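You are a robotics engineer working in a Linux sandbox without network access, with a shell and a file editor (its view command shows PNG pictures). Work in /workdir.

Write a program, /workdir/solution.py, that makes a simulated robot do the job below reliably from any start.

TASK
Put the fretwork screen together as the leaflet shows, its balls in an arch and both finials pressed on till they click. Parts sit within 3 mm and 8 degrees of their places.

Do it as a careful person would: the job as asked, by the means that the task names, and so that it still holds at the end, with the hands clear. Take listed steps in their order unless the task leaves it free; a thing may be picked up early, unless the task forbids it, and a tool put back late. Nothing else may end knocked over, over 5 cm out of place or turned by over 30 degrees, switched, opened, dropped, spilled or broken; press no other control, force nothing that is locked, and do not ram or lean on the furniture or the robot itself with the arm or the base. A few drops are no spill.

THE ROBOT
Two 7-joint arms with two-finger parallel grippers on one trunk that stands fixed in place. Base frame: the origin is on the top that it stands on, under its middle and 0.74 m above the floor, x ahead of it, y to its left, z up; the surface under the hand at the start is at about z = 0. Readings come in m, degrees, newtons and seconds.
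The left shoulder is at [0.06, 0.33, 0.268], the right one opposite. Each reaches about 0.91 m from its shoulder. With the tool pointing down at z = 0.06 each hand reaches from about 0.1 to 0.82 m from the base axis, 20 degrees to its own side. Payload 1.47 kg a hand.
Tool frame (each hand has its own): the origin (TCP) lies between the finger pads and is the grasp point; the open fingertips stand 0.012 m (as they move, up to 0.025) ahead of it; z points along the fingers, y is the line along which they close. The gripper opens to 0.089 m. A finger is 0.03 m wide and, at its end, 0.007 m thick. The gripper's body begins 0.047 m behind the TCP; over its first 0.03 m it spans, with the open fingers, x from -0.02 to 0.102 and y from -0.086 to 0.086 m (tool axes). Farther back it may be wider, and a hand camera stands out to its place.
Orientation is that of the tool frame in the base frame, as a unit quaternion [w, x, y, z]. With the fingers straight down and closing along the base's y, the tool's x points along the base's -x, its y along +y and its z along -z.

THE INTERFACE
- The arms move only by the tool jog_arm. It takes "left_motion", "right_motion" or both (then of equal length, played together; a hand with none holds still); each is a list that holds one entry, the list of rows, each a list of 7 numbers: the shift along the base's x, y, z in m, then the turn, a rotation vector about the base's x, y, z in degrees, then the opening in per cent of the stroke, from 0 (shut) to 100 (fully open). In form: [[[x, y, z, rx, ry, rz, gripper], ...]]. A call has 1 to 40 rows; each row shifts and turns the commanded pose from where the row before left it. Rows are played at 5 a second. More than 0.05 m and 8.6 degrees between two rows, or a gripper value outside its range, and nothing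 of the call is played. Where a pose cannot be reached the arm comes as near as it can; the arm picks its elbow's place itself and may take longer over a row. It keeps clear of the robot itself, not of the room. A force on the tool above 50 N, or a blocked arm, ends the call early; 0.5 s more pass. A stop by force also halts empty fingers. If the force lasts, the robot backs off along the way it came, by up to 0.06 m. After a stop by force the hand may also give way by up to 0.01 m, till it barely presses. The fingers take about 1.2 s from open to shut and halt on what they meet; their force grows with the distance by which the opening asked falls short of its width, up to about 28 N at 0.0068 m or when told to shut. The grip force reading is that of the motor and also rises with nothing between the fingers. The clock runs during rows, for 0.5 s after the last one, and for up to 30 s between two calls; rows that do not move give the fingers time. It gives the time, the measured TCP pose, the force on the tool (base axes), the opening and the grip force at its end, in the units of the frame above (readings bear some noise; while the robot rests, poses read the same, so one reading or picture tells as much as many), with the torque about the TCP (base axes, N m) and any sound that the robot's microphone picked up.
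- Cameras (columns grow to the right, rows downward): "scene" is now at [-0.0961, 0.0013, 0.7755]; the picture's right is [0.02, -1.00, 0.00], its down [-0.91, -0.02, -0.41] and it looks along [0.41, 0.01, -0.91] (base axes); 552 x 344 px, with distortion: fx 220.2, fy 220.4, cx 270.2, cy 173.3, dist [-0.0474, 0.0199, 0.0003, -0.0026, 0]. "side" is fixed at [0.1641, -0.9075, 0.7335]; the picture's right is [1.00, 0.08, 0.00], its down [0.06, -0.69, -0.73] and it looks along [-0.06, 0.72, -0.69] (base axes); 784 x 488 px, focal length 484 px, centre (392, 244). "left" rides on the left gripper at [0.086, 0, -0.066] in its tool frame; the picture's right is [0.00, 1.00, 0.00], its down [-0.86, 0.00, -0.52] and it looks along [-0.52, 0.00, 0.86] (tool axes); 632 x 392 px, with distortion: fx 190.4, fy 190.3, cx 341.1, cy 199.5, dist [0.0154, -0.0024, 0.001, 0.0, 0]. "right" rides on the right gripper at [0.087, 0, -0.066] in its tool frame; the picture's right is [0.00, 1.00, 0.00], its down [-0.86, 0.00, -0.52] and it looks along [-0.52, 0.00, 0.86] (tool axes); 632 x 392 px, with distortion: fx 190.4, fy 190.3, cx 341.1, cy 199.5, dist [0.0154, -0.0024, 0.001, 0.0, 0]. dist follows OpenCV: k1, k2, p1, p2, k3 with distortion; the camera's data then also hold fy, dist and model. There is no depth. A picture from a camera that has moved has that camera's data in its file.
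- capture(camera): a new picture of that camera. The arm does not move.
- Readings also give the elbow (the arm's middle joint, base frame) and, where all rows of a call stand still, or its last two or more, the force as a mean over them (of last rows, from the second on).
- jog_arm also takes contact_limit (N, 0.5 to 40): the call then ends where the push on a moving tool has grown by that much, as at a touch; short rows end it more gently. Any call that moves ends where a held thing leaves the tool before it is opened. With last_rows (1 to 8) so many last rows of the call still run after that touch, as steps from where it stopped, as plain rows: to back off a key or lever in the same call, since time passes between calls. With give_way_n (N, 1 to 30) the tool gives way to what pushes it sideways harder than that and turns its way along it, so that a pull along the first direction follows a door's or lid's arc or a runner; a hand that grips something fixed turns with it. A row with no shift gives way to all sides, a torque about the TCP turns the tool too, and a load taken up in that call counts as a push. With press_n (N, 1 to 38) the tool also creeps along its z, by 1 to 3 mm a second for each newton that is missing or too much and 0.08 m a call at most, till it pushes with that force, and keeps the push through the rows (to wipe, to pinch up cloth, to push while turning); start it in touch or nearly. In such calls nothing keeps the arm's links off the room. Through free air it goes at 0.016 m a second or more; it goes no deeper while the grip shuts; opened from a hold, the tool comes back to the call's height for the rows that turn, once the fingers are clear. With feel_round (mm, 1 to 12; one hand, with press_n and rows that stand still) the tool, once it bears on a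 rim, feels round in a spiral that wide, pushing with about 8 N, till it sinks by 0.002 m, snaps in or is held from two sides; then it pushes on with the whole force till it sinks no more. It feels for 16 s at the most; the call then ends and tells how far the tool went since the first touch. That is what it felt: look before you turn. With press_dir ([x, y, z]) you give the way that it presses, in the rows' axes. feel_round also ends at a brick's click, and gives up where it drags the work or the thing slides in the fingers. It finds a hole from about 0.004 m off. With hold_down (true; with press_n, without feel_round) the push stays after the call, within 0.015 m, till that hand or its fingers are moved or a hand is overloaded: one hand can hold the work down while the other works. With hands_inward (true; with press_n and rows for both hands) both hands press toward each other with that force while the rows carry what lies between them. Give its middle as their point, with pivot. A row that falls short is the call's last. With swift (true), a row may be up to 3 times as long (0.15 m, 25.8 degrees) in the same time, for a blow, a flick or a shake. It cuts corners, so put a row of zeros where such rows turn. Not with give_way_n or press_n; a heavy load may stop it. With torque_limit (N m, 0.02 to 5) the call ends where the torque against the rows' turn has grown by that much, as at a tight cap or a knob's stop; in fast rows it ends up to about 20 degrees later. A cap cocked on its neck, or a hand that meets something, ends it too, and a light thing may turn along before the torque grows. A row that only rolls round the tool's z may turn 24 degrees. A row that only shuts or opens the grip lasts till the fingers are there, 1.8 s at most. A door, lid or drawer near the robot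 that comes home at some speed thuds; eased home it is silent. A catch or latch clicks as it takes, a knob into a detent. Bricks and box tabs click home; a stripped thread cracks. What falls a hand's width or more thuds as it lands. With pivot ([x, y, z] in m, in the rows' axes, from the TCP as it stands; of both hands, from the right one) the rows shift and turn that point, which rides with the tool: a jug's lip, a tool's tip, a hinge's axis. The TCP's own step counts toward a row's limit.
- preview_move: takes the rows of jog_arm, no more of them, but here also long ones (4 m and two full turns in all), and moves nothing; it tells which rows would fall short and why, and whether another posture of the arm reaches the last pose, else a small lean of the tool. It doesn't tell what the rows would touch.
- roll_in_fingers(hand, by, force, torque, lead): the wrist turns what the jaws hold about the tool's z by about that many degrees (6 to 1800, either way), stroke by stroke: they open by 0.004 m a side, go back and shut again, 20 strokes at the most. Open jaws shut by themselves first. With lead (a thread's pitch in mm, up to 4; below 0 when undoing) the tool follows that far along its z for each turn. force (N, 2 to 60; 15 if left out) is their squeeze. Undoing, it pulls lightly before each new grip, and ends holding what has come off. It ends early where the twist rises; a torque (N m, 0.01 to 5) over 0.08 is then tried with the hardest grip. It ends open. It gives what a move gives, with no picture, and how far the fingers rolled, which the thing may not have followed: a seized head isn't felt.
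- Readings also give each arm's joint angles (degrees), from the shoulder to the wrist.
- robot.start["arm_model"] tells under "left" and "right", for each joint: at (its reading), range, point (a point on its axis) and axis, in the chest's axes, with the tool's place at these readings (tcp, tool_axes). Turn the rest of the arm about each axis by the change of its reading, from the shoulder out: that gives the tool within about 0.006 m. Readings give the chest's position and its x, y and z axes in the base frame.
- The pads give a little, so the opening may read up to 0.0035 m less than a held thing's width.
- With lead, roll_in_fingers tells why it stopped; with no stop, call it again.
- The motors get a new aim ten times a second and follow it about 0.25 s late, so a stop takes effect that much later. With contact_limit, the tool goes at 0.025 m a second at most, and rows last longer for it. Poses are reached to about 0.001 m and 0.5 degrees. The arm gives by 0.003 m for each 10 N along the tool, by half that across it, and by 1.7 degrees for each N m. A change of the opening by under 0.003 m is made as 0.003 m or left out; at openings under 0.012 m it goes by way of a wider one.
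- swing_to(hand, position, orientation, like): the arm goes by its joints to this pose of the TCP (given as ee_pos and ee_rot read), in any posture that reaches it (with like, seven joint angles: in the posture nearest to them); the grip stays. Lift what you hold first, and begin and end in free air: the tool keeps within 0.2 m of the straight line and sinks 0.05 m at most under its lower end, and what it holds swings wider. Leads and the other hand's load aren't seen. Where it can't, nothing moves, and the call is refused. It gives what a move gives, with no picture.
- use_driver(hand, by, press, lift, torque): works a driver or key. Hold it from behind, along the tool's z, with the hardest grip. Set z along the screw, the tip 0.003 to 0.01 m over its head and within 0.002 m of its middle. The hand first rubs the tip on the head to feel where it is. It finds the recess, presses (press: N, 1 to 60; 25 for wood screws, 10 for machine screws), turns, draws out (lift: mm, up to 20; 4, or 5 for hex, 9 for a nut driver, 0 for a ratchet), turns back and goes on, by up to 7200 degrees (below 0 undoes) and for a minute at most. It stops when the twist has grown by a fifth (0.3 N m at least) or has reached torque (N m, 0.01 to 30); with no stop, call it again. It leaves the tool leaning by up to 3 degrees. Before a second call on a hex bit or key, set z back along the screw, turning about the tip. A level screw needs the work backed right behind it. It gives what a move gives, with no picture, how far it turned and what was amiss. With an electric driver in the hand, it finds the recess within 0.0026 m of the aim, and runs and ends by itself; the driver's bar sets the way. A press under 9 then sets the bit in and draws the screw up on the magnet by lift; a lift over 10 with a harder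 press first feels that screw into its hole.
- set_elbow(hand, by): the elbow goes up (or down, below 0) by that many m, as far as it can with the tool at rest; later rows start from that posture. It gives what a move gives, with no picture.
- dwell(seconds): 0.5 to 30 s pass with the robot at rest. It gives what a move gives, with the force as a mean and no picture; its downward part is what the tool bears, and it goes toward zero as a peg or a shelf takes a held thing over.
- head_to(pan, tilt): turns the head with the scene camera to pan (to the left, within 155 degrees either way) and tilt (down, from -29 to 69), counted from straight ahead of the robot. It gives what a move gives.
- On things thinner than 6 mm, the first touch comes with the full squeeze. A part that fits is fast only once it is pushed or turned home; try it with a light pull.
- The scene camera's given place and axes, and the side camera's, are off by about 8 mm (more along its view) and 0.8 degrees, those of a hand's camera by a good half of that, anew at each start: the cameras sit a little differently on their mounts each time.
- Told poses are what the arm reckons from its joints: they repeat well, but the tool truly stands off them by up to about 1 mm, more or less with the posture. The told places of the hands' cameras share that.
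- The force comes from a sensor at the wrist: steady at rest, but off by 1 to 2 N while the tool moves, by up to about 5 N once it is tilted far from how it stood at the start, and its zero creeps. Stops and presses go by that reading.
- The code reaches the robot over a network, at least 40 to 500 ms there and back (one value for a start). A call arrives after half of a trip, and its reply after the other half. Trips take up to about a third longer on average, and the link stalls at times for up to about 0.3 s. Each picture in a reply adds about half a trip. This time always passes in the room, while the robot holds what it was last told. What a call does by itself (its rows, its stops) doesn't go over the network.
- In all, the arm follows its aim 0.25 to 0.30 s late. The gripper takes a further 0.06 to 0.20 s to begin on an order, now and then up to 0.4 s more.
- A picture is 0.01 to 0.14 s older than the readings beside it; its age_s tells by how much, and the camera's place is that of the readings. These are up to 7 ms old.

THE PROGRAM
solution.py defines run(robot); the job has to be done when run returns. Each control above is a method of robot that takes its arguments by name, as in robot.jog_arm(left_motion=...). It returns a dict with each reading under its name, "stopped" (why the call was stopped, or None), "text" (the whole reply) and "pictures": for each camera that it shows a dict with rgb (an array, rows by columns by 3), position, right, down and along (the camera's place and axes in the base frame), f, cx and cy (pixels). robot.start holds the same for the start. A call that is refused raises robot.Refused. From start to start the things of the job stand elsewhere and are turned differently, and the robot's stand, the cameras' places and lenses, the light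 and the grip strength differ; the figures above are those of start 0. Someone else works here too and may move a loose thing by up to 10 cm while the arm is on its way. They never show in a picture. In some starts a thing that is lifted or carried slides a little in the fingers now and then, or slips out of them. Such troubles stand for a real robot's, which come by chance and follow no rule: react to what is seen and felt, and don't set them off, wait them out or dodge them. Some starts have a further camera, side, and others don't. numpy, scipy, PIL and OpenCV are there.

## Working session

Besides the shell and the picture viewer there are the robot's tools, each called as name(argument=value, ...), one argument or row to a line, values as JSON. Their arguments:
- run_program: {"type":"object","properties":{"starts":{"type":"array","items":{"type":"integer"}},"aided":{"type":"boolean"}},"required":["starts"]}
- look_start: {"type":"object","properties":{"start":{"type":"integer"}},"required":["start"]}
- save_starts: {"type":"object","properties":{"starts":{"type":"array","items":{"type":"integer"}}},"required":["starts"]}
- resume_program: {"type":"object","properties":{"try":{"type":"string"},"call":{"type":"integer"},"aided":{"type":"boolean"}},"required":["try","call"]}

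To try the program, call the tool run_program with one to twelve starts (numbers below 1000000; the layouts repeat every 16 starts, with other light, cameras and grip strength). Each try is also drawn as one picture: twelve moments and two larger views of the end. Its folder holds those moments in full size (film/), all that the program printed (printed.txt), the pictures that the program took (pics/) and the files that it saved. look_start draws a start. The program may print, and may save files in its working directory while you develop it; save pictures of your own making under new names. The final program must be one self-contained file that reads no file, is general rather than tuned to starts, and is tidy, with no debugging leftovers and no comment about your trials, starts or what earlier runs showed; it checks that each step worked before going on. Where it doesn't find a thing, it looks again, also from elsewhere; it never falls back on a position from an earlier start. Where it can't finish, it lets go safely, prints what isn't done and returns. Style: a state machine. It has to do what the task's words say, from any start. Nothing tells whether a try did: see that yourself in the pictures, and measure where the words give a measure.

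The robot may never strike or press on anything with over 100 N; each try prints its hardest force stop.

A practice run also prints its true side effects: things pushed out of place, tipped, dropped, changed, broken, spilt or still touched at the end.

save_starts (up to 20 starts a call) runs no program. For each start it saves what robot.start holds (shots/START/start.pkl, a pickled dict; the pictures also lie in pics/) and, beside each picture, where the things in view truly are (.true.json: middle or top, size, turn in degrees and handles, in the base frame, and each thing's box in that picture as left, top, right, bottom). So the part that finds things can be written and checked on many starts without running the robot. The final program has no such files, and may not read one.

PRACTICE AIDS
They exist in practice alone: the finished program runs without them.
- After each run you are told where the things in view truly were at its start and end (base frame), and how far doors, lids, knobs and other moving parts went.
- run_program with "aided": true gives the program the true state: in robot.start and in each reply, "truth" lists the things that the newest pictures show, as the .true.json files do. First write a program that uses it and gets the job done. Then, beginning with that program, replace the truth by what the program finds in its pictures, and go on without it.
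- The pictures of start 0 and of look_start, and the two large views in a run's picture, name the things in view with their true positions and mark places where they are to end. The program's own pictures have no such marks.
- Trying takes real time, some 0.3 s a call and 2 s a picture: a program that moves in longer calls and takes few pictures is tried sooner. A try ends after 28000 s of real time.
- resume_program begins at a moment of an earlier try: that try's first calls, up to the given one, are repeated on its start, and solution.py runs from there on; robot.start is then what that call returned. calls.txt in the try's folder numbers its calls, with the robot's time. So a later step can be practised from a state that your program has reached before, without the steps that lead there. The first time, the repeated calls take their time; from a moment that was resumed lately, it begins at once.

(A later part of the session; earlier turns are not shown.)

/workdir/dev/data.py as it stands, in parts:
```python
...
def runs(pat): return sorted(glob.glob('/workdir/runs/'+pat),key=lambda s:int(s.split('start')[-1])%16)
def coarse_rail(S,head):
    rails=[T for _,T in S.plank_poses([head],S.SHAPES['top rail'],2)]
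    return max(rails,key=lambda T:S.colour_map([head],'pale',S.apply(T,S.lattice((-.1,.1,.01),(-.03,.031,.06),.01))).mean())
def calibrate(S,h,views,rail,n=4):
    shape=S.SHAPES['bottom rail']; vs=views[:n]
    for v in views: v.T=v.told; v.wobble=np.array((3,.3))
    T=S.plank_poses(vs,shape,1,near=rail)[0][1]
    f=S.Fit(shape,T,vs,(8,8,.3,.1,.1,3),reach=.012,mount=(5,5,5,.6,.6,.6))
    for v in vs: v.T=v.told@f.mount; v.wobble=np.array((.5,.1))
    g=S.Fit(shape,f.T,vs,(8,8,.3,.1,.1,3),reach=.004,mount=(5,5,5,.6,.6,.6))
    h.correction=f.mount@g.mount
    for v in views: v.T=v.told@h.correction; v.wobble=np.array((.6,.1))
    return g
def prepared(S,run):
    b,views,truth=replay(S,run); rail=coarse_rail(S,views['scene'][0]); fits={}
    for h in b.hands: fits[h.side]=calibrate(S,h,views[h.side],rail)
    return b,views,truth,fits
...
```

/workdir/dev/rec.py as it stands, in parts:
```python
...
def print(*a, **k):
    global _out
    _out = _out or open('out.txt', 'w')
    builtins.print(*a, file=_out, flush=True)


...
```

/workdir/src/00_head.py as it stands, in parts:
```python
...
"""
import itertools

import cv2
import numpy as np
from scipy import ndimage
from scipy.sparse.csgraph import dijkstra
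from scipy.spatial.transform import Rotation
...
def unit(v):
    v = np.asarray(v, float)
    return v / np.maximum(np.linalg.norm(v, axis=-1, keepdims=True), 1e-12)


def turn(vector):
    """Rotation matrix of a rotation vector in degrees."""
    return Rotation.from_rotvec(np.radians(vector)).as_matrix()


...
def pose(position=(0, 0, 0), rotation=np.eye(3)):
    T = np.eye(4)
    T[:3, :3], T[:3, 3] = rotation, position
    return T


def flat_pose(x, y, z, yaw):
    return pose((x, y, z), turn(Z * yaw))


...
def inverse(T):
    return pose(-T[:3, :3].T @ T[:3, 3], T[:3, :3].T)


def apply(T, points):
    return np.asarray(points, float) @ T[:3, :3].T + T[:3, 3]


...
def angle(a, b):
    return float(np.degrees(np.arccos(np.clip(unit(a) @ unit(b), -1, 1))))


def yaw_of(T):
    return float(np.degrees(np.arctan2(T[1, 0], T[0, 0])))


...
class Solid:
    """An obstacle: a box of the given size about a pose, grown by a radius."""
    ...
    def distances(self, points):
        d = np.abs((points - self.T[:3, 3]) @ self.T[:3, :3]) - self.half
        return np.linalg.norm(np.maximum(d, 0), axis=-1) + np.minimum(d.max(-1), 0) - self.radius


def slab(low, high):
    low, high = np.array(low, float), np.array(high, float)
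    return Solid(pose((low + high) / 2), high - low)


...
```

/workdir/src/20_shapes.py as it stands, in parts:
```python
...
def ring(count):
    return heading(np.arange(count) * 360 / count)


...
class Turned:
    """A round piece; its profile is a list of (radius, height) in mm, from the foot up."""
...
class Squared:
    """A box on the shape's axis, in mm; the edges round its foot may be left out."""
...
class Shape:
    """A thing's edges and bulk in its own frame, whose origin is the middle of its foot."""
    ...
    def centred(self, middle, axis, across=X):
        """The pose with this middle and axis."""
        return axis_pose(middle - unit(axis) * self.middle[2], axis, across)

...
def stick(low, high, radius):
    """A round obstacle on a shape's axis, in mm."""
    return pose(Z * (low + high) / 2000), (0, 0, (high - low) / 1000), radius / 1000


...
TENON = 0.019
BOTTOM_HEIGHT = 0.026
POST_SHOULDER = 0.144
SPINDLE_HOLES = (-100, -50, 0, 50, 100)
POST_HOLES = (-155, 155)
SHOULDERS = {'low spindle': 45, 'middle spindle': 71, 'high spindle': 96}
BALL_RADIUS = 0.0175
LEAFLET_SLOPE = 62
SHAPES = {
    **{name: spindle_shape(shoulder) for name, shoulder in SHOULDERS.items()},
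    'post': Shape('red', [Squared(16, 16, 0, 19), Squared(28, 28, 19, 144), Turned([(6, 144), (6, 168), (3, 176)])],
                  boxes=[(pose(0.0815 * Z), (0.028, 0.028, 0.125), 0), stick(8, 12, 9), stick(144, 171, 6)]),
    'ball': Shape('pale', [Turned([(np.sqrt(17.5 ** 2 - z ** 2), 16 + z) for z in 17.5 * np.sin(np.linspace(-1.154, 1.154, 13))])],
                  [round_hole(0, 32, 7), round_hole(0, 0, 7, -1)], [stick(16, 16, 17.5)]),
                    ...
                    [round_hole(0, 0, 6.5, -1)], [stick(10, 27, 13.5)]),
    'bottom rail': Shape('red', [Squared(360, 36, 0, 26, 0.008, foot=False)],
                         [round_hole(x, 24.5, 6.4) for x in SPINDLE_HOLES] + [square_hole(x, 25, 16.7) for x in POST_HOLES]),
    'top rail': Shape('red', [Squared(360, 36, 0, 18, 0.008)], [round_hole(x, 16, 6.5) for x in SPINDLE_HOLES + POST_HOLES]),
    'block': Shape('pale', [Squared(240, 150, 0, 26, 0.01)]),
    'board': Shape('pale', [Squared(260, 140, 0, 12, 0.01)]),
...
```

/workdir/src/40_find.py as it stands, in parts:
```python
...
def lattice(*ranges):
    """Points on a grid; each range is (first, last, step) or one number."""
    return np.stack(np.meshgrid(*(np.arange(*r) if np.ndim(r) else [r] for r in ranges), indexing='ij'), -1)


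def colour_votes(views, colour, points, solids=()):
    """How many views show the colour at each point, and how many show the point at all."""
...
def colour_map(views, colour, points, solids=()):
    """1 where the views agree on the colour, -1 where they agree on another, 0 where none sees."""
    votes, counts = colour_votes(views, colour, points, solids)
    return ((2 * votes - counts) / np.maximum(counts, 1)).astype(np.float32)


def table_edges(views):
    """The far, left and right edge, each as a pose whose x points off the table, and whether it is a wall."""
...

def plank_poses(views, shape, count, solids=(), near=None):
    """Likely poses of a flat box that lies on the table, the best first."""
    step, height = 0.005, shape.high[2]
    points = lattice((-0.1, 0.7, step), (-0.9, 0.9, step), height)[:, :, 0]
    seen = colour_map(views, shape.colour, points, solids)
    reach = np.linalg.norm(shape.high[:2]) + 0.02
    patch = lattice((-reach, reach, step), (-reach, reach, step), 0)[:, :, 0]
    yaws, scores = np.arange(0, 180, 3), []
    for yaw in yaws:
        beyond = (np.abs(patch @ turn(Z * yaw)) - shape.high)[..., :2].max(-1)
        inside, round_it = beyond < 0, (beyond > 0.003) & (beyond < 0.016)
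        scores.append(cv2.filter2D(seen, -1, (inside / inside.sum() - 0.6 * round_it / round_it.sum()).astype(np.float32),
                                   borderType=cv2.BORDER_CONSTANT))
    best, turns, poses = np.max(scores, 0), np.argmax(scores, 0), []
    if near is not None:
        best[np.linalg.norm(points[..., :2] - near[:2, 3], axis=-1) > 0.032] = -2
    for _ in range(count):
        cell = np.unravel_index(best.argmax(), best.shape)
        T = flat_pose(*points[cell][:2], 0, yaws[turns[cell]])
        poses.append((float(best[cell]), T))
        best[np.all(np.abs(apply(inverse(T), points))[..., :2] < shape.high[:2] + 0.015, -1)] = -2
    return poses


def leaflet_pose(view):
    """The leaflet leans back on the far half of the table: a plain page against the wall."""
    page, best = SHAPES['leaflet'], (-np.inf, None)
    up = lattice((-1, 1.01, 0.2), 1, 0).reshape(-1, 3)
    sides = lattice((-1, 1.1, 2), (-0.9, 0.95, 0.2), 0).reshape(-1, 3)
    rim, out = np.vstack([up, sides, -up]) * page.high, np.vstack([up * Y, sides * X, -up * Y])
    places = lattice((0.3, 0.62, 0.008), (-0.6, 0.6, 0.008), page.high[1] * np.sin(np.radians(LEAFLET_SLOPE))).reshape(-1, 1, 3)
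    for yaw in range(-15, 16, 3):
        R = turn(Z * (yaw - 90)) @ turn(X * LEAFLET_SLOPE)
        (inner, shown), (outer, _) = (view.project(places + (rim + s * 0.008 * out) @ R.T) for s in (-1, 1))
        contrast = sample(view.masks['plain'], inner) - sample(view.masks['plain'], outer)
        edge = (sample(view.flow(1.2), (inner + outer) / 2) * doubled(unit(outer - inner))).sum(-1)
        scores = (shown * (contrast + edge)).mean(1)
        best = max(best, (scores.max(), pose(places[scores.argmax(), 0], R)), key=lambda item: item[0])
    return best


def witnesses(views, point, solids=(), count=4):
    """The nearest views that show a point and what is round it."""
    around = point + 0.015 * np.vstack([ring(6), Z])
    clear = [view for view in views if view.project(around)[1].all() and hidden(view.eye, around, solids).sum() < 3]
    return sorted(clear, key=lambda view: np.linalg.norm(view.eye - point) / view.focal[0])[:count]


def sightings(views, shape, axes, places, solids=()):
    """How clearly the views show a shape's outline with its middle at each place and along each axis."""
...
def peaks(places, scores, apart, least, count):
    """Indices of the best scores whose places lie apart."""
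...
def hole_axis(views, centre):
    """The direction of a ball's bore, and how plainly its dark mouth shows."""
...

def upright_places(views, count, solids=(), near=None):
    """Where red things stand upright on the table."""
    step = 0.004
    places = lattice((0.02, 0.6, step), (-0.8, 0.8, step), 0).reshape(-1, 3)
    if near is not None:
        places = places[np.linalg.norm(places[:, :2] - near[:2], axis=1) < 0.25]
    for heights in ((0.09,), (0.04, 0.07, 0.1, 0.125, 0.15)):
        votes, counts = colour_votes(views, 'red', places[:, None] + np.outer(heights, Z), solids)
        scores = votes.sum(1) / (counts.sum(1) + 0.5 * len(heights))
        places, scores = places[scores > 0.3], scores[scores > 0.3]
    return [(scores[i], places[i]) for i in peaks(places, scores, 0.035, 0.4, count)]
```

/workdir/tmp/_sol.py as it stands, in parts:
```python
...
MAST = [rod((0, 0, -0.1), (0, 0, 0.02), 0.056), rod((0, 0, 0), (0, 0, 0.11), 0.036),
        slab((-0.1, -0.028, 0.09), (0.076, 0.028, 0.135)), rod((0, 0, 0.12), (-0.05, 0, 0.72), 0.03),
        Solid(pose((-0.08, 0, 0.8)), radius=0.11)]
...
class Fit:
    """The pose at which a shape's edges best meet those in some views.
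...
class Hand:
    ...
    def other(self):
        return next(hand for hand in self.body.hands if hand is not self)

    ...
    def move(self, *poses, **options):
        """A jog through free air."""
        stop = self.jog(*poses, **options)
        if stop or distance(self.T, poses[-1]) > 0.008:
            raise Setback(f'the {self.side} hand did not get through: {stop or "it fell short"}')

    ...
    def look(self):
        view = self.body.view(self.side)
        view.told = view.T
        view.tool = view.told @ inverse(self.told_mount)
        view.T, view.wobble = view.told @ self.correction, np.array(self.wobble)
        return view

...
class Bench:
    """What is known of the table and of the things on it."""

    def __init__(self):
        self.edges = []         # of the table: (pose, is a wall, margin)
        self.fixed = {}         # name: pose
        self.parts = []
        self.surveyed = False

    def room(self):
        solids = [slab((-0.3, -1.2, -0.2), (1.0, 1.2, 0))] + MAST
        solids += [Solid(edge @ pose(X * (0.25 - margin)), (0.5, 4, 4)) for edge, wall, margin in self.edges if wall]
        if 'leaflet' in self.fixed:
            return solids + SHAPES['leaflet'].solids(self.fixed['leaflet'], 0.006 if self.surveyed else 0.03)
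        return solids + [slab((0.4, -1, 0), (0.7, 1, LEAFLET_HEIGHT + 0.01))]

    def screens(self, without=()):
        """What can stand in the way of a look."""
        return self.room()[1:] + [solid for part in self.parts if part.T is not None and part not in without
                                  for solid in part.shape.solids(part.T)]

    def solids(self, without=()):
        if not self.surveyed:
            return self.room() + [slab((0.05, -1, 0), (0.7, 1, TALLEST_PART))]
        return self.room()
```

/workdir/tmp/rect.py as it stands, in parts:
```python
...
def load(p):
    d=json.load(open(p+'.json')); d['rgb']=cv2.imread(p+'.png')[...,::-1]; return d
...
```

View /workdir/tmp/m.png

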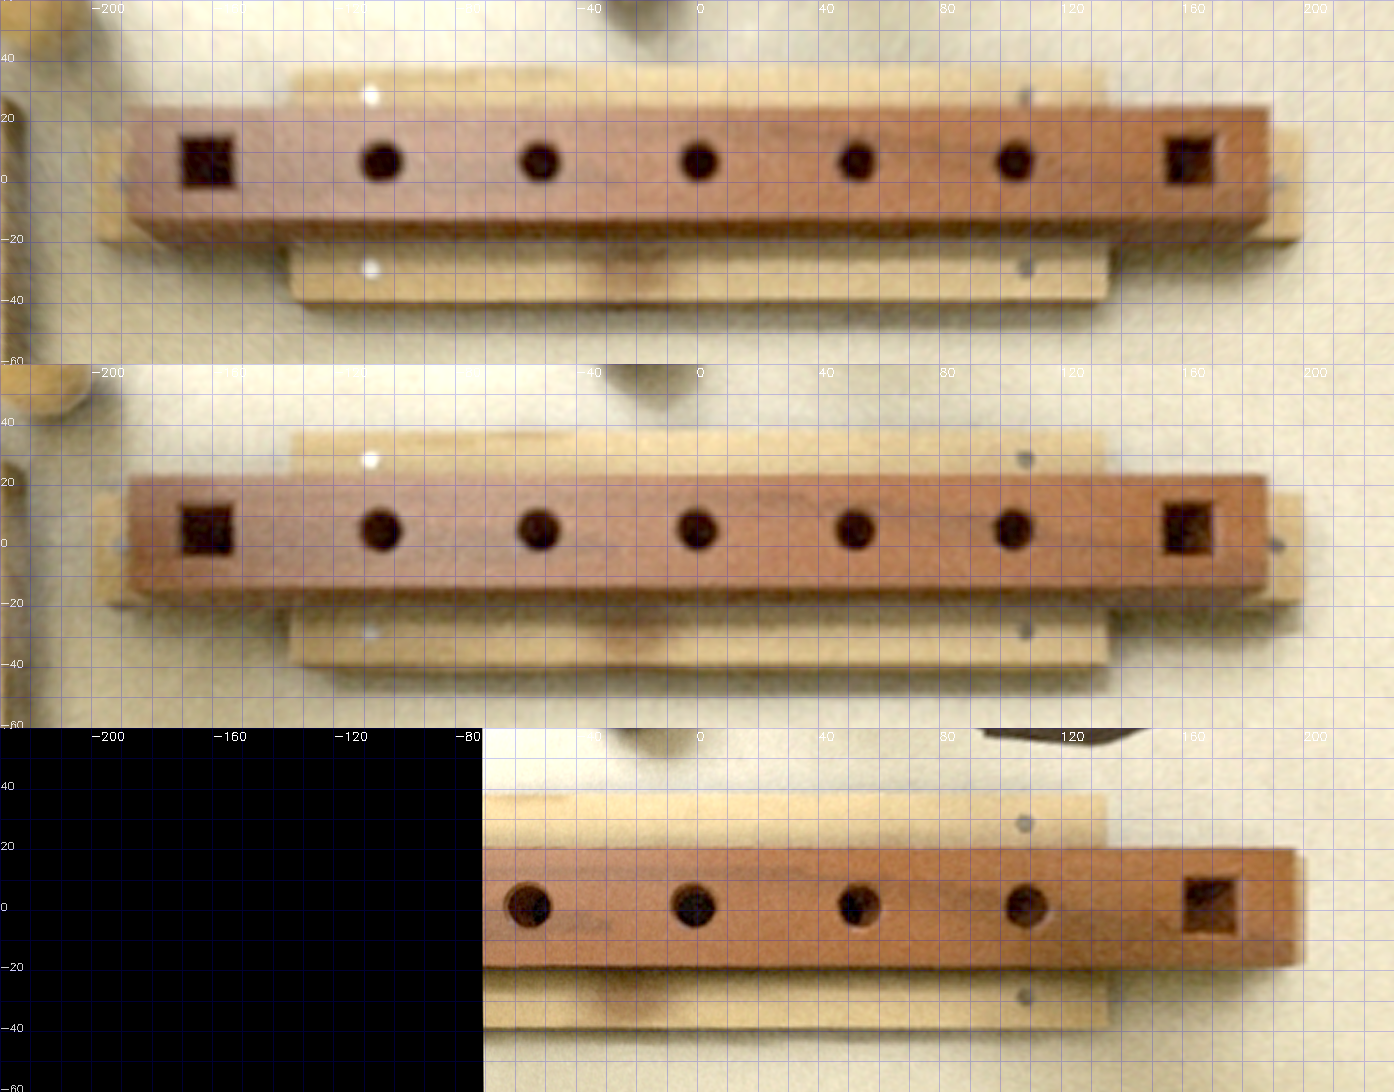

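```bash
cd /workdir && python3 - <<'E'
p='src/20_shapes.py'; s=open(p).read()
s=s.replace("""    'block': Shape(""","""    'jig': Shape('pale', [Squared(270, 78, 0, 12, 0.02)],
                 boxes=[(pose(0.006 * Z), size, 0) for size in ((0.27, 0.078, 0.012), (0.4, 0.036, 0.012))]),
    'peg': Shape('pale', [Turned([(4, 0), (4, 10)], 0.002)], boxes=[stick(0, 7, 4)]),
    'block': Shape(""")
s=s.replace("""BALL_RADIUS = 0.0175
""","""PEGS = [(x, 35, 12) for x in (-90, -30, 30, 90)] + [(x, -35, 12) for x in (-75, 0, 75)]
""")
s=s.replace("""BOTTOM_HEIGHT = 0.026
POST_SHOULDER = 0.144
""","")
open(p,'w').write(s)

p='src/40_find.py'; s=open(p).read()
a=s.index('def plank_poses'); b=s.index('def leaflet_pose')
s=s[:a]+'''def plank_poses(views, colour, half, count, solids=(), near=(0.3, 0), radius=0.9):
    """Likely places of a flat box of a colour, the best first; half: half its length and width, its height."""
    step, reach = 0.005, np.linalg.norm(half[:2]) + 0.02
    span = radius + reach
    points = lattice((max(near[0] - span, -0.15), min(near[0] + span, 0.7), step),
                     (max(near[1] - span, -0.9), min(near[1] + span, 0.9), step), half[2])[:, :, 0]
    seen = colour_map(views, colour, points, solids)
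    patch = lattice((-reach, reach, step), (-reach, reach, step), 0)[:, :, 0]
    yaws, scores = np.arange(0, 180, 3), []
    for yaw in yaws:
        beyond = (np.abs(patch @ turn(Z * yaw)) - half)[..., :2].max(-1)
        inside, round_it = beyond < 0, (beyond > 0.003) & (beyond < 0.016)
        scores.append(cv2.filter2D(seen, -1, (inside / inside.sum() - 0.6 * round_it / round_it.sum()).astype(np.float32),
                                   borderType=cv2.BORDER_CONSTANT))
    best, turns, poses = np.max(scores, 0), np.argmax(scores, 0), []
    best[np.linalg.norm(points[..., :2] - near[:2], axis=-1) > radius] = -2
    for _ in range(count):
        cell = np.unravel_index(best.argmax(), best.shape)
        T = flat_pose(*points[cell][:2], 0, yaws[turns[cell]])
        poses.append((float(best[cell]), T))
        best[np.all(np.abs(apply(inverse(T), points))[..., :2] < np.add(half[:2], 0.015), -1)] = -2
    return poses


'''+s[b:]
a=s.index('def upright_places')
s=s[:a]+'''def upright_places(views, places, count, solids=()):
    """At which of the places something red stands upright."""
    for heights in ((0.09,), (0.04, 0.07, 0.1, 0.125, 0.15)):
        votes, counts = colour_votes(views, 'red', places[:, None] + np.outer(heights, Z), solids)
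        scores = votes.sum(1) / (counts.sum(1) + 0.5 * len(heights))
        places, scores = places[scores > 0.3], scores[scores > 0.3]
    return places[peaks(places, scores, 0.04, 0.55, count)]
'''
open(p,'w').write(s)
s=open('src/00_head.py').read()
s=s.replace("import itertools\n","import functools\nimport itertools\n").replace("from scipy import ndimage\n","from scipy.optimize import linear_sum_assignment\n")
open('src/00_head.py','w').write(s)
s=open('dev/data.py').read()
s=s.replace("S.plank_poses([head],S.SHAPES['top rail'],2)","S.plank_poses([head],'red',S.SHAPES['top rail'].high,2)").replace("S.plank_poses(vs,shape,1,near=rail)","S.plank_poses(vs,'red',shape.high,1,near=rail[:3,3],radius=.032)")
open('dev/data.py','w').write(s)
E
cat > src/60_bench.py <<'E'


# ----------------------------------------------------------------------------- what is on the table

TALLEST_PART = 0.19
LEAFLET_HEIGHT = 0.265
UPRIGHTS = (*SHOULDERS, 'post')
SMALL_PARTS = ('ball', 'finial')
CONVINCING = 0.5        # the least quality of a fit that counts as seeing a thing


class Thing:
    """A part or a fixture; seat is where on the screen it has been set in."""

    def __init__(self, kind, T, quality=1.0):
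        self.kind, self.T, self.quality, self.seat = kind, T, quality, None

    @property
    def shape(self):
        return SHAPES[self.kind]

    @property
    def middle(self):
        return apply(self.T, self.shape.middle)

    @property
    def tilt(self):
        tilt = angle(self.T[:3, 2], Z)
        return min(tilt, 180 - tilt) if self.kind in ('ball', 'top rail') else tilt

    def solids(self):
        return self.shape.solids(self.T, 0.006 if self.kind == 'leaflet' else 0.0)


class Seat:
    """A part's place on the screen; entry is how far above it the part first meets what takes it."""

    def __init__(self, step, kind, x, height, entry, bearer=None):
        self.step, self.kind, self.entry, self.bearer = step, kind, entry, bearer
        self.place = pose((x / 1000, 0, height))
        self.part = None


def leaflet_seats():
    """The leaflet's steps: spindles in an arch, posts, balls, top rail, finials."""
    arch = ('low spindle', 'middle spindle', 'high spindle', 'middle spindle', 'low spindle')
    spindles = [Seat(0, kind, x, 0.007, TENON) for kind, x in zip(arch, SPINDLE_HOLES)]
    posts = [Seat(1, 'post', x, 0.007, TENON) for x in POST_HOLES]
    balls = [Seat(2, 'ball', x, 0.007 + SHOULDERS[seat.kind] / 1000, 0.157 - SHOULDERS[seat.kind] / 1000, seat)
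             for seat, x in zip(spindles, SPINDLE_HOLES)]
    finials = [Seat(4, 'finial', x, 0.169, 0.014, seat) for seat, x in zip(posts, POST_HOLES)]
    return spindles + posts + balls + [Seat(3, 'top rail', 0, 0.151, 0.032)] + finials


class Bench:
    """What is known of the table and of the things on it."""

    def __init__(self):
        self.edges = []         # of the table: (pose, is a wall, margin)
        self.things = []
        self.seats = leaflet_seats()
        self.surveyed = False

    def of_kind(self, *kinds):
        return [thing for thing in self.things if thing.kind in kinds]

    def loose(self, *kinds):
        return [thing for thing in self.of_kind(*kinds) if thing.seat is None]

    def wanted(self, *kinds):
        """The kind of each part that the screen still lacks and whose place is not known."""
        return [kind for kind in kinds for _ in range(sum(seat.kind == kind for seat in self.seats) - len(self.of_kind(kind)))]

    def put(self, kind, T):
        """Note the pose of a thing of which there is only one."""
        self.things = [thing for thing in self.things if thing.kind != kind] + [Thing(kind, T)]

    @property
    def rail(self):
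        return self.of_kind('bottom rail')[0]

    def room(self):
        walls = [Solid(edge @ pose(X * (0.25 - margin)), (0.5, 4, 4)) for edge, wall, margin in self.edges if wall]
        return [slab((-0.3, -1.2, -0.2), (1.0, 1.2, 0))] + walls + MAST

    def screens(self, without=()):
        """What can stand in the way of a look."""
        return MAST + [solid for thing in self.things if thing not in without and thing.kind != 'peg' for solid in thing.solids()]

    def solids(self, without=()):
        """What can stand in the way of a move."""
        if self.surveyed:
            return self.room() + [solid for thing in self.things if thing not in without for solid in thing.solids()]
        leaflets = [solid for thing in self.of_kind('leaflet') for solid in thing.shape.solids(thing.T, 0.03)]
        return self.room() + [slab((0.05, -1, 0), (0.7, 1, TALLEST_PART))] + (leaflets or [slab((0.4, -1, 0), (0.7, 1, LEAFLET_HEIGHT + 0.01))])

    def finished_screen(self):
        return [solid for seat in self.seats for solid in SHAPES[seat.kind].solids(self.rail.T @ seat.place)]

    def covers(self, thing, points, margin=0.0):
        """Which points lie over or under a flat thing."""
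        return np.any([solid.distances(points * [1, 1, 0] + Z * solid.T[2, 3]) < margin for solid in thing.solids()], 0)

    def ground(self, near, radius, step):
        """Points on the table, and on the boards that lie on it, round a place."""
        points = lattice((-0.17, 0.65, step), (-0.9, 0.9, step), 0).reshape(-1, 3)
        points = points[np.linalg.norm(points[:, :2] - near[:2], axis=1) < radius]
        for edge, _, _ in self.edges:
            points = points[apply(inverse(edge), points)[:, 0] < 0.01]
        for thing in self.of_kind('board', 'block', 'jig'):
            points[self.covers(thing, points), 2] = thing.shape.high[2]
        return points

    # --- reading pictures

    def fit(self, thing, views, shift=3.0, T=None, shape=None):
        """Fit a thing that lies about, or another pose or shape in its stead; it may be off by shift mm."""
        T, shape = thing.T if T is None else T, shape or thing.shape
        if thing.kind in SMALL_PARTS:
            spread, pivot = (shift, shift, 1.5, 8, 8, 8), None
        elif thing.kind in UPRIGHTS and thing.tilt < 20:
            spread, pivot = (shift, shift, 0.5, 0.5, 0.5, 6), T[:3, 3]
        elif thing.kind in UPRIGHTS or thing.tilt > 2:
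            spread, pivot = (shift, shift, 3, 4, 4, 4), None
        else:
            spread, pivot = (shift, shift, 0.3, 0.1, 0.1, 0.5 * shift), None
        return Fit(shape, T, views, spread, 0.0013 * shift, self.screens([thing]), pivot)

    def find_plank(self, kind, views, near=(0.3, 0), radius=0.9):
        """Look for the top rail, the board or the block."""
        shape, best = SHAPES[kind], None
        others = [thing for thing in self.things if thing.kind != kind]
        covered = [solid for thing in others for solid in thing.shape.solids(thing.T, 0.002) if thing.kind not in ('jig', 'peg')]
        for score, T in plank_poses(views, shape.colour, shape.high, 2, covered, near, radius):
            thing = Thing(kind, T)
            fit = self.fit(thing, witnesses(views, thing.middle + 0.015 * Z, self.screens(self.of_kind(*UPRIGHTS, kind)), 5), 7)
            print(f'   {kind} {score:.2f} q{fit.quality:.2f} {fit.T[:2, 3].round(3)}')  # DEV
            if score > 0.3 and fit.quality > 0.3 and (best is None or score + fit.quality > best[0]):
                best = (score + fit.quality, fit.T)
        if best:
            self.put(kind, best[1])

    def find_pegs(self, views):
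        """The board may lie either way round; its pegs tell which."""
        for board in self.of_kind('board'):
            ways = [apply(board.T @ flat_pose(0, 0, 0, yaw), np.array(PEGS) / 1000) for yaw in (0, 180)]
            places = max(ways, key=lambda way: sightings(views, SHAPES['peg'], [Z], way + 0.005 * Z).sum())
            self.things = [thing for thing in self.things if thing.kind != 'peg'] + [Thing('peg', pose(place)) for place in places]

    def find_uprights(self, views, near=(0.3, 0), radius=0.9):
        """Look for the spindles and posts that are wanted, standing in the block."""
        kinds = self.wanted(*UPRIGHTS)
        places = self.ground(near, radius, 0.004) * [1, 1, 0]
        for thing in self.of_kind(*UPRIGHTS, 'leaflet', 'bottom rail'):
            places = places[~self.covers(thing, places, 0.015)]
        found = [Thing('high spindle', pose(place + 0.007 * Z))
                 for place in upright_places(views, places, len(kinds), self.screens(self.of_kind('block')))]
        self.things += found
        for _ in range(2):
            fits = [self.upright_fits(thing, views) for thing in found]
            costs = np.array([[-fit[kind].quality for kind in kinds] for fit in fits]).reshape(len(found), len(kinds))
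            for i, j in zip(*linear_sum_assignment(costs)):
                found[i].kind, found[i].T, found[i].quality = kinds[j], fits[i][kinds[j]].T, -costs[i, j]
        for thing, fit in zip(found, fits):  # DEV
            print('   upright', thing.kind, thing.T[:2, 3].round(4), [round(f.quality, 2) for f in fit.values()], round(yaw_of(thing.T) % 90))  # DEV
        self.things = [thing for thing in self.things if thing.quality > 0.3]

    def upright_fits(self, thing, views):
        views = witnesses(views, thing.middle, MAST, 6)
        fits = {kind: self.fit(thing, views, 4, shape=SHAPES[kind]) for kind in SHOULDERS}
        posts = [self.fit(thing, views, 4, thing.T @ flat_pose(0, 0, 0, yaw), SHAPES['post']) for yaw in (0, 22, 45, 68)]
        return {**fits, 'post': max(posts, key=lambda fit: fit.quality)}

    def find_fallen(self, views, near=(0.3, 0), radius=0.9):
        """Look for wanted spindles and posts that lie on their sides."""
        for kind in self.wanted(*UPRIGHTS):
            shape, fits = SHAPES[kind], []
            covered = [solid for thing in self.things if thing.shape.colour != 'pale' for solid in thing.shape.solids(thing.T, 0.003)]
            for floor in (0, 0.012, 0.026):
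                height = floor + shape.high[0]
                for score, T in plank_poses(views, 'red', (shape.middle[2], 0.8 * shape.high[0], height), 2, covered, near, radius):
                    for axis in (T[:3, 0], -T[:3, 0]) * (score > 0.3):
                        thing = Thing(kind, shape.centred(T[:3, 3] + height * Z, axis, Z))
                        thing.T = self.fit(thing, witnesses(views, thing.middle, self.screens(), 5), 7).T
                        fits.append(self.fit(thing, witnesses(views, thing.middle, self.screens(), 5)))
            best = max(fits, key=lambda fit: fit.quality, default=None)
            if best and best.quality > CONVINCING:
                self.things.append(Thing(kind, best.T, best.quality))

    def find_small_parts(self, views, near=(0.3, 0), radius=0.9):
        """Look for the balls and finials that are wanted."""
        screens, places = self.screens(), self.ground(near, radius, 0.0025)
        for thing in self.things:
            if thing.kind not in ('board', 'block', 'jig', 'peg') and thing.shape.solids(thing.T)[0].low[2] < 0.03:
                places = places[~self.covers(thing, places, 0.008 if thing.kind != 'leaflet' else -0.03)]
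        places = places[colour_map(views, 'pale', places + 0.017 * Z, screens) > 0.2]
        guesses = []
        for kind, axes, height in (('ball', [Z], 0.0165), ('finial', [Z], 0.02), ('finial', unit(ring(18) - 0.1 * Z), 0.0125)):
            if self.wanted(kind):
                scores = sightings(views, SHAPES[kind], axes, places + height * Z, screens)
                guesses += [(kind, places[i] + height * Z, axes[scores[i].argmax()])
                            for i in peaks(places, scores.max(1, initial=0), 0.02, 0.2, 4 + len(self.wanted(*SMALL_PARTS)))]
        found = [self.small_part(kind, middle, axis, witnesses(views, middle, screens, 5)) for kind, middle, axis in guesses]
        for thing in sorted(found, key=lambda thing: -thing.quality):
            apart = all(np.linalg.norm(other.middle - thing.middle) > 0.024 for other in self.of_kind(*SMALL_PARTS))
            if apart and thing.quality > 0.3:  # DEV
                print('   small', thing.kind, thing.middle.round(4), round(thing.tilt), round(thing.quality, 2))  # DEV
            if apart and thing.quality > CONVINCING and self.wanted(thing.kind):
                self.things.append(thing)

    def small_part(self, kind, middle, axis, views):
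        """Make the best of a guess at a ball or a finial."""
        axes = [hole_axis(views, middle)[0]] if kind == 'ball' else [axis, axis * [-1, -1, 1]][:1 + (axis[2] < 0.5)]
        things = [Thing(kind, SHAPES[kind].centred(middle, axis)) for axis in axes]
        fit = max((self.fit(thing, views) for thing in things), key=lambda fit: fit.quality)
        return Thing(kind, fit.T, fit.quality)
E
cat > tmp/det.py <<'E'
import sys,time; sys.path.insert(0,'dev')
from data import *
S=build.load()
for run in runs(sys.argv[1]):
    b,views,truth,fits=prepared(S,run); vs=views['left']+views['right']; head=views['scene'][0]
    B=b.hands[0].bench; print(run[-10:])
    B.put('bottom rail',fits['left'].T); B.put('jig',fits['left'].T)
    B.edges=[(e,w,0) for e,w in S.table_edges([head])]
    B.put('leaflet',S.leaflet_pose(head)[1]); ts=[time.time()]
    B.find_uprights(vs); ts.append(time.time())
    B.find_plank('block',vs,np.mean([t.middle for t in B.of_kind(*S.UPRIGHTS)],0),.06)
    B.find_plank('top rail',vs); B.find_plank('board',vs); B.find_pegs(vs); ts.append(time.time())
    B.find_small_parts(vs); ts.append(time.time())
    line=[]
    for t in B.things:
        if t.kind in('jig','peg'): continue
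        u=min(truth,key=lambda u:np.linalg.norm(t.middle-u['centre'])+(0 if t.kind in u['name'] else 1))
        line.append('%s %.0f'%(t.kind[:3],1000*np.linalg.norm((t.middle-u['centre'])[:2])))
    print('  ',np.diff(ts).round(1),' '.join(line),'| wanted',B.wanted(*S.UPRIGHTS,*S.SMALL_PARTS,'top rail'),'pegs',(B.of_kind('peg')[0].middle-B.of_kind('board')[0].middle).round(2))
E
python3 tmp/det.py '009*[034]'
```

```text
009_start0
   upright post [0.2872 0.3427] [np.float64(0.16), np.float64(0.17), np.float64(0.17), np.float64(0.63)] 8
   upright low spindle [0.2061 0.3774] [np.float64(0.73), np.float64(0.67), np.float64(0.56), np.float64(0.07)] 1
   upright low spindle [0.2768 0.4168] [np.float64(0.7), np.float64(0.63), np.float64(0.53), np.float64(0.1)] 1
   upright middle spindle [0.1978 0.4365] [np.float64(0.59), np.float64(0.73), np.float64(0.63), np.float64(0.11)] 0
   upright high spindle [0.2144 0.3178] [np.float64(0.56), np.float64(0.58), np.float64(0.72), np.float64(0.07)] 89
   upright middle spindle [0.1898 0.496 ] [np.float64(0.66), np.float64(0.8), np.float64(0.67), np.float64(0.09)] 3
   upright post [0.2672 0.4915] [np.float64(0.06), np.float64(0.08), np.float64(0.08), np.float64(0.58)] 7
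   block 0.91 q0.37 [0.244 0.378]
   block -2.00 q0.01 [0.012 0.191]
   top rail 1.36 q0.94 [ 0.328 -0.014]
   top rail 0.58 q0.92 [ 0.189 -0.   ]
   board 1.25 q0.80 [ 0.23 -0.36]
   board 0.47 q0.08 [ 0.315 -0.758]
   small ball [ 0.1105 -0.0245  0.016 ] 1 0.91
   small ball [ 0.3608 -0.5568  0.0176] 66 0.88
   small finial [ 0.2427 -0.5323  0.0128] 94 0.86
   small ball [ 0.1326 -0.5275  0.0166] 4 0.81
   small ball [ 0.1289 -0.219   0.0164] 2 0.8
   small finial [ 0.3219 -0.3114  0.0131] 94 0.74
   small ball [ 0.2192 -0.4192  0.0282] 1 0.69
   small finial [0.1695 0.5113 0.0127] 99 0.59
   small finial [0.1651 0.5108 0.0205] 6 0.5
   small finial [0.316  0.3252 0.0367] 106 0.33
   small finial [0.3139 0.3252 0.0459] 9 0.32
   [ 5.8  5.  14.7] bot 1 lea 1 pos 2 low 2 low 1 mid 1 hig 1 mid 1 pos 1 blo 34 top 1 boa 0 bal 1 bal 2 fin 1 bal 1 bal 1 fin 1 bal 1 | wanted [] pegs [-0.03 -0.09  0.01]
009_start3
   upright post [0.2631 0.2181] [np.float64(0.12), np.float64(0.13), np.float64(0.14), np.float64(0.7)] 7
   upright low spindle [0.1834 0.2544] [np.float64(0.78), np.float64(0.68), np.float64(0.55), np.float64(0.06)] 0
   upright low spindle [0.2541 0.2926] [np.float64(0.74), np.float64(0.66), np.float64(0.54), np.float64(0.08)] 89
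   upright post [0.2456 0.3673] [np.float64(0.12), np.float64(0.09), np.float64(0.09), np.float64(0.73)] 7
   upright middle spindle [0.1759 0.3141] [np.float64(0.67), np.float64(0.79), np.float64(0.7), np.float64(0.09)] 3
   upright middle spindle [0.1691 0.3737] [np.float64(0.66), np.float64(0.79), np.float64(0.67), np.float64(0.08)] 1
   upright high spindle [0.1903 0.195 ] [np.float64(0.56), np.float64(0.6), np.float64(0.76), np.float64(0.06)] 87
   block 0.98 q0.69 [0.217 0.288]
   block -2.00 q0.01 [-0.014  0.07 ]
   top rail 1.35 q0.83 [ 0.26 -0.04]
   top rail 0.59 q0.61 [ 0.189 -0.047]
   board 1.24 q0.87 [ 0.23 -0.41]
   board 0.56 q0.43 [ 0.222 -0.046]
   small ball [ 0.3282 -0.4369  0.017 ] 1 0.93
   small ball [ 0.2422 -0.5775  0.0166] 2 0.82
   small finial [ 0.1148 -0.4167  0.0128] 98 0.82
   small ball [ 0.1221 -0.2497  0.0169] 2 0.82
   small ball [ 0.2566 -0.3244  0.0287] 2 0.77
   small ball [ 0.2464 -0.4933  0.029 ] 1 0.69
   small finial [ 0.1304 -0.5229  0.013 ] 96 0.61
   small finial [0.1743 0.1802 0.0389] 91 0.43
   small finial [ 0.2193 -0.1556  0.0242] 103 0.35
   small finial [0.2908 0.2006 0.0463] 6 0.34
   small finial [0.2203 0.1865 0.0376] 91 0.34
   small finial [-0.1701 -0.6334  0.0204] 1 0.32
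   [ 7.1  5.4 16.4] bot 1 lea 14 pos 1 low 2 low 2 pos 1 mid 2 mid 1 hig 2 blo 1 top 2 boa 1 bal 1 bal 0 fin 1 bal 1 bal 1 bal 1 fin 1 | wanted [] pegs [-0.04 -0.09  0.01]
009_start4
   upright low spindle [0.2223 0.2122] [np.float64(0.79), np.float64(0.7), np.float64(0.6), np.float64(0.07)] 89
   upright middle spindle [0.212  0.2713] [np.float64(0.68), np.float64(0.82), np.float64(0.69), np.float64(0.09)] 87
   upright post [0.3041 0.1807] [np.float64(0.2), np.float64(0.2), np.float64(0.23), np.float64(0.75)] 10
   upright low spindle [0.291  0.2544] [np.float64(0.76), np.float64(0.67), np.float64(0.57), np.float64(0.1)] 90
   upright post [0.2783 0.3282] [np.float64(0.12), np.float64(0.12), np.float64(0.14), np.float64(0.77)] 10
   upright middle spindle [0.2018 0.3303] [np.float64(0.7), np.float64(0.84), np.float64(0.71), np.float64(0.1)] 0
   upright high spindle [0.2326 0.1533] [np.float64(0.58), np.float64(0.59), np.float64(0.73), np.float64(0.09)] 89
   block 1.05 q0.79 [0.254 0.248]
   block -2.00 q0.00 [0.028 0.026]
   top rail 1.51 q0.95 [ 0.356 -0.123]
   top rail 0.58 q0.63 [ 0.19  -0.155]
   board 1.21 q0.87 [ 0.235 -0.498]
   board 0.48 q0.14 [ 0.231 -0.346]
   small ball [ 0.2648 -0.2663  0.0184] 63 0.96
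   small finial [ 0.2787 -0.1462  0.0115] 96 0.91
   small ball [ 0.2062 -0.6779  0.0163] 1 0.87
   small finial [ 0.344  -0.417   0.0116] 96 0.87
   small ball [ 0.1154 -0.4972  0.0159] 1 0.84
   small ball [ 0.141  -0.5929  0.0162] 1 0.81
   small ball [ 0.2202 -0.4398  0.0274] 2 0.75
   small finial [0.2158 0.1308 0.0384] 99 0.36
   small finial [0.3313 0.1637 0.0458] 4 0.32
   small finial [0.261  0.1497 0.0373] 103 0.32
   [ 6.3  5.4 16.1] bot 1 lea 23 low 3 mid 2 pos 2 low 2 pos 2 mid 2 hig 2 blo 2 top 1 boa 3 bal 0 fin 0 bal 2 fin 1 bal 3 bal 3 bal 2 | wanted [] pegs [0.04 0.09 0.01]
09_start23
   upright post [0.2279 0.44  ] [np.float64(0.13), np.float64(0.14), np.float64(0.13), np.float64(0.71)] 68
   upright low spindle [0.2571 0.5091] [np.float64(0.73), np.float64(0.63), np.float64(0.53), np.float64(0.12)] 89
   upright post [0.2861 0.5784] [np.float64(0.14), np.float64(0.14), np.float64(0.15), np.float64(0.75)] 67
   upright middle spindle [0.2225 0.6214] [np.float64(0.67), np.float64(0.83), np.float64(0.7), np.float64(0.06)] 86
   upright low spindle [0.1762 0.5106] [np.float64(0.77), np.float64(0.68), np.float64(0.58), np.float64(0.09)] 89
   upright middle spindle [0.1995 0.5661] [np.float64(0.67), np.float64(0.81), np.float64(0.7), np.float64(0.08)] 0
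   upright high spindle [0.1522 0.4554] [np.float64(0.64), np.float64(0.64), np.float64(0.79), np.float64(0.1)] 87
   block 0.79 q0.73 [0.222 0.524]
   block -2.00 q0.00 [-0.004  0.304]
   top rail 1.34 q0.88 [0.275 0.147]
   top rail 0.62 q0.99 [0.189 0.15 ]
   board 1.40 q0.86 [ 0.231 -0.208]
   board 0.61 q0.05 [-0.01  -0.614]
   small ball [0.3534 0.1862 0.0174] 1 0.88
   small ball [ 0.2574 -0.3804  0.0168] 4 0.86
   small finial [0.1185 0.0232 0.0118] 94 0.85
   small ball [ 0.357  -0.2049  0.0168] 1 0.83
   small ball [ 0.3265 -0.2614  0.0169] 1 0.83
   small finial [ 0.1261 -0.1105  0.012 ] 98 0.8
   small ball [ 0.2728 -0.3004  0.0284] 1 0.71
   small finial [0.2204 0.6433 0.0458] 1 0.42
   small finial [0.23   0.2692 0.0194] 3 0.41
   small finial [ 0.2801 -0.2702  0.0253] 93 0.32
   [ 5.9  5.1 16.1] bot 1 lea 10 pos 2 low 1 pos 1 mid 1 low 1 mid 0 hig 0 blo 1 top 0 boa 2 bal 1 bal 2 fin 1 bal 2 bal 2 fin 2 bal 2 | wanted [] pegs [0.03 0.09 0.01]
```

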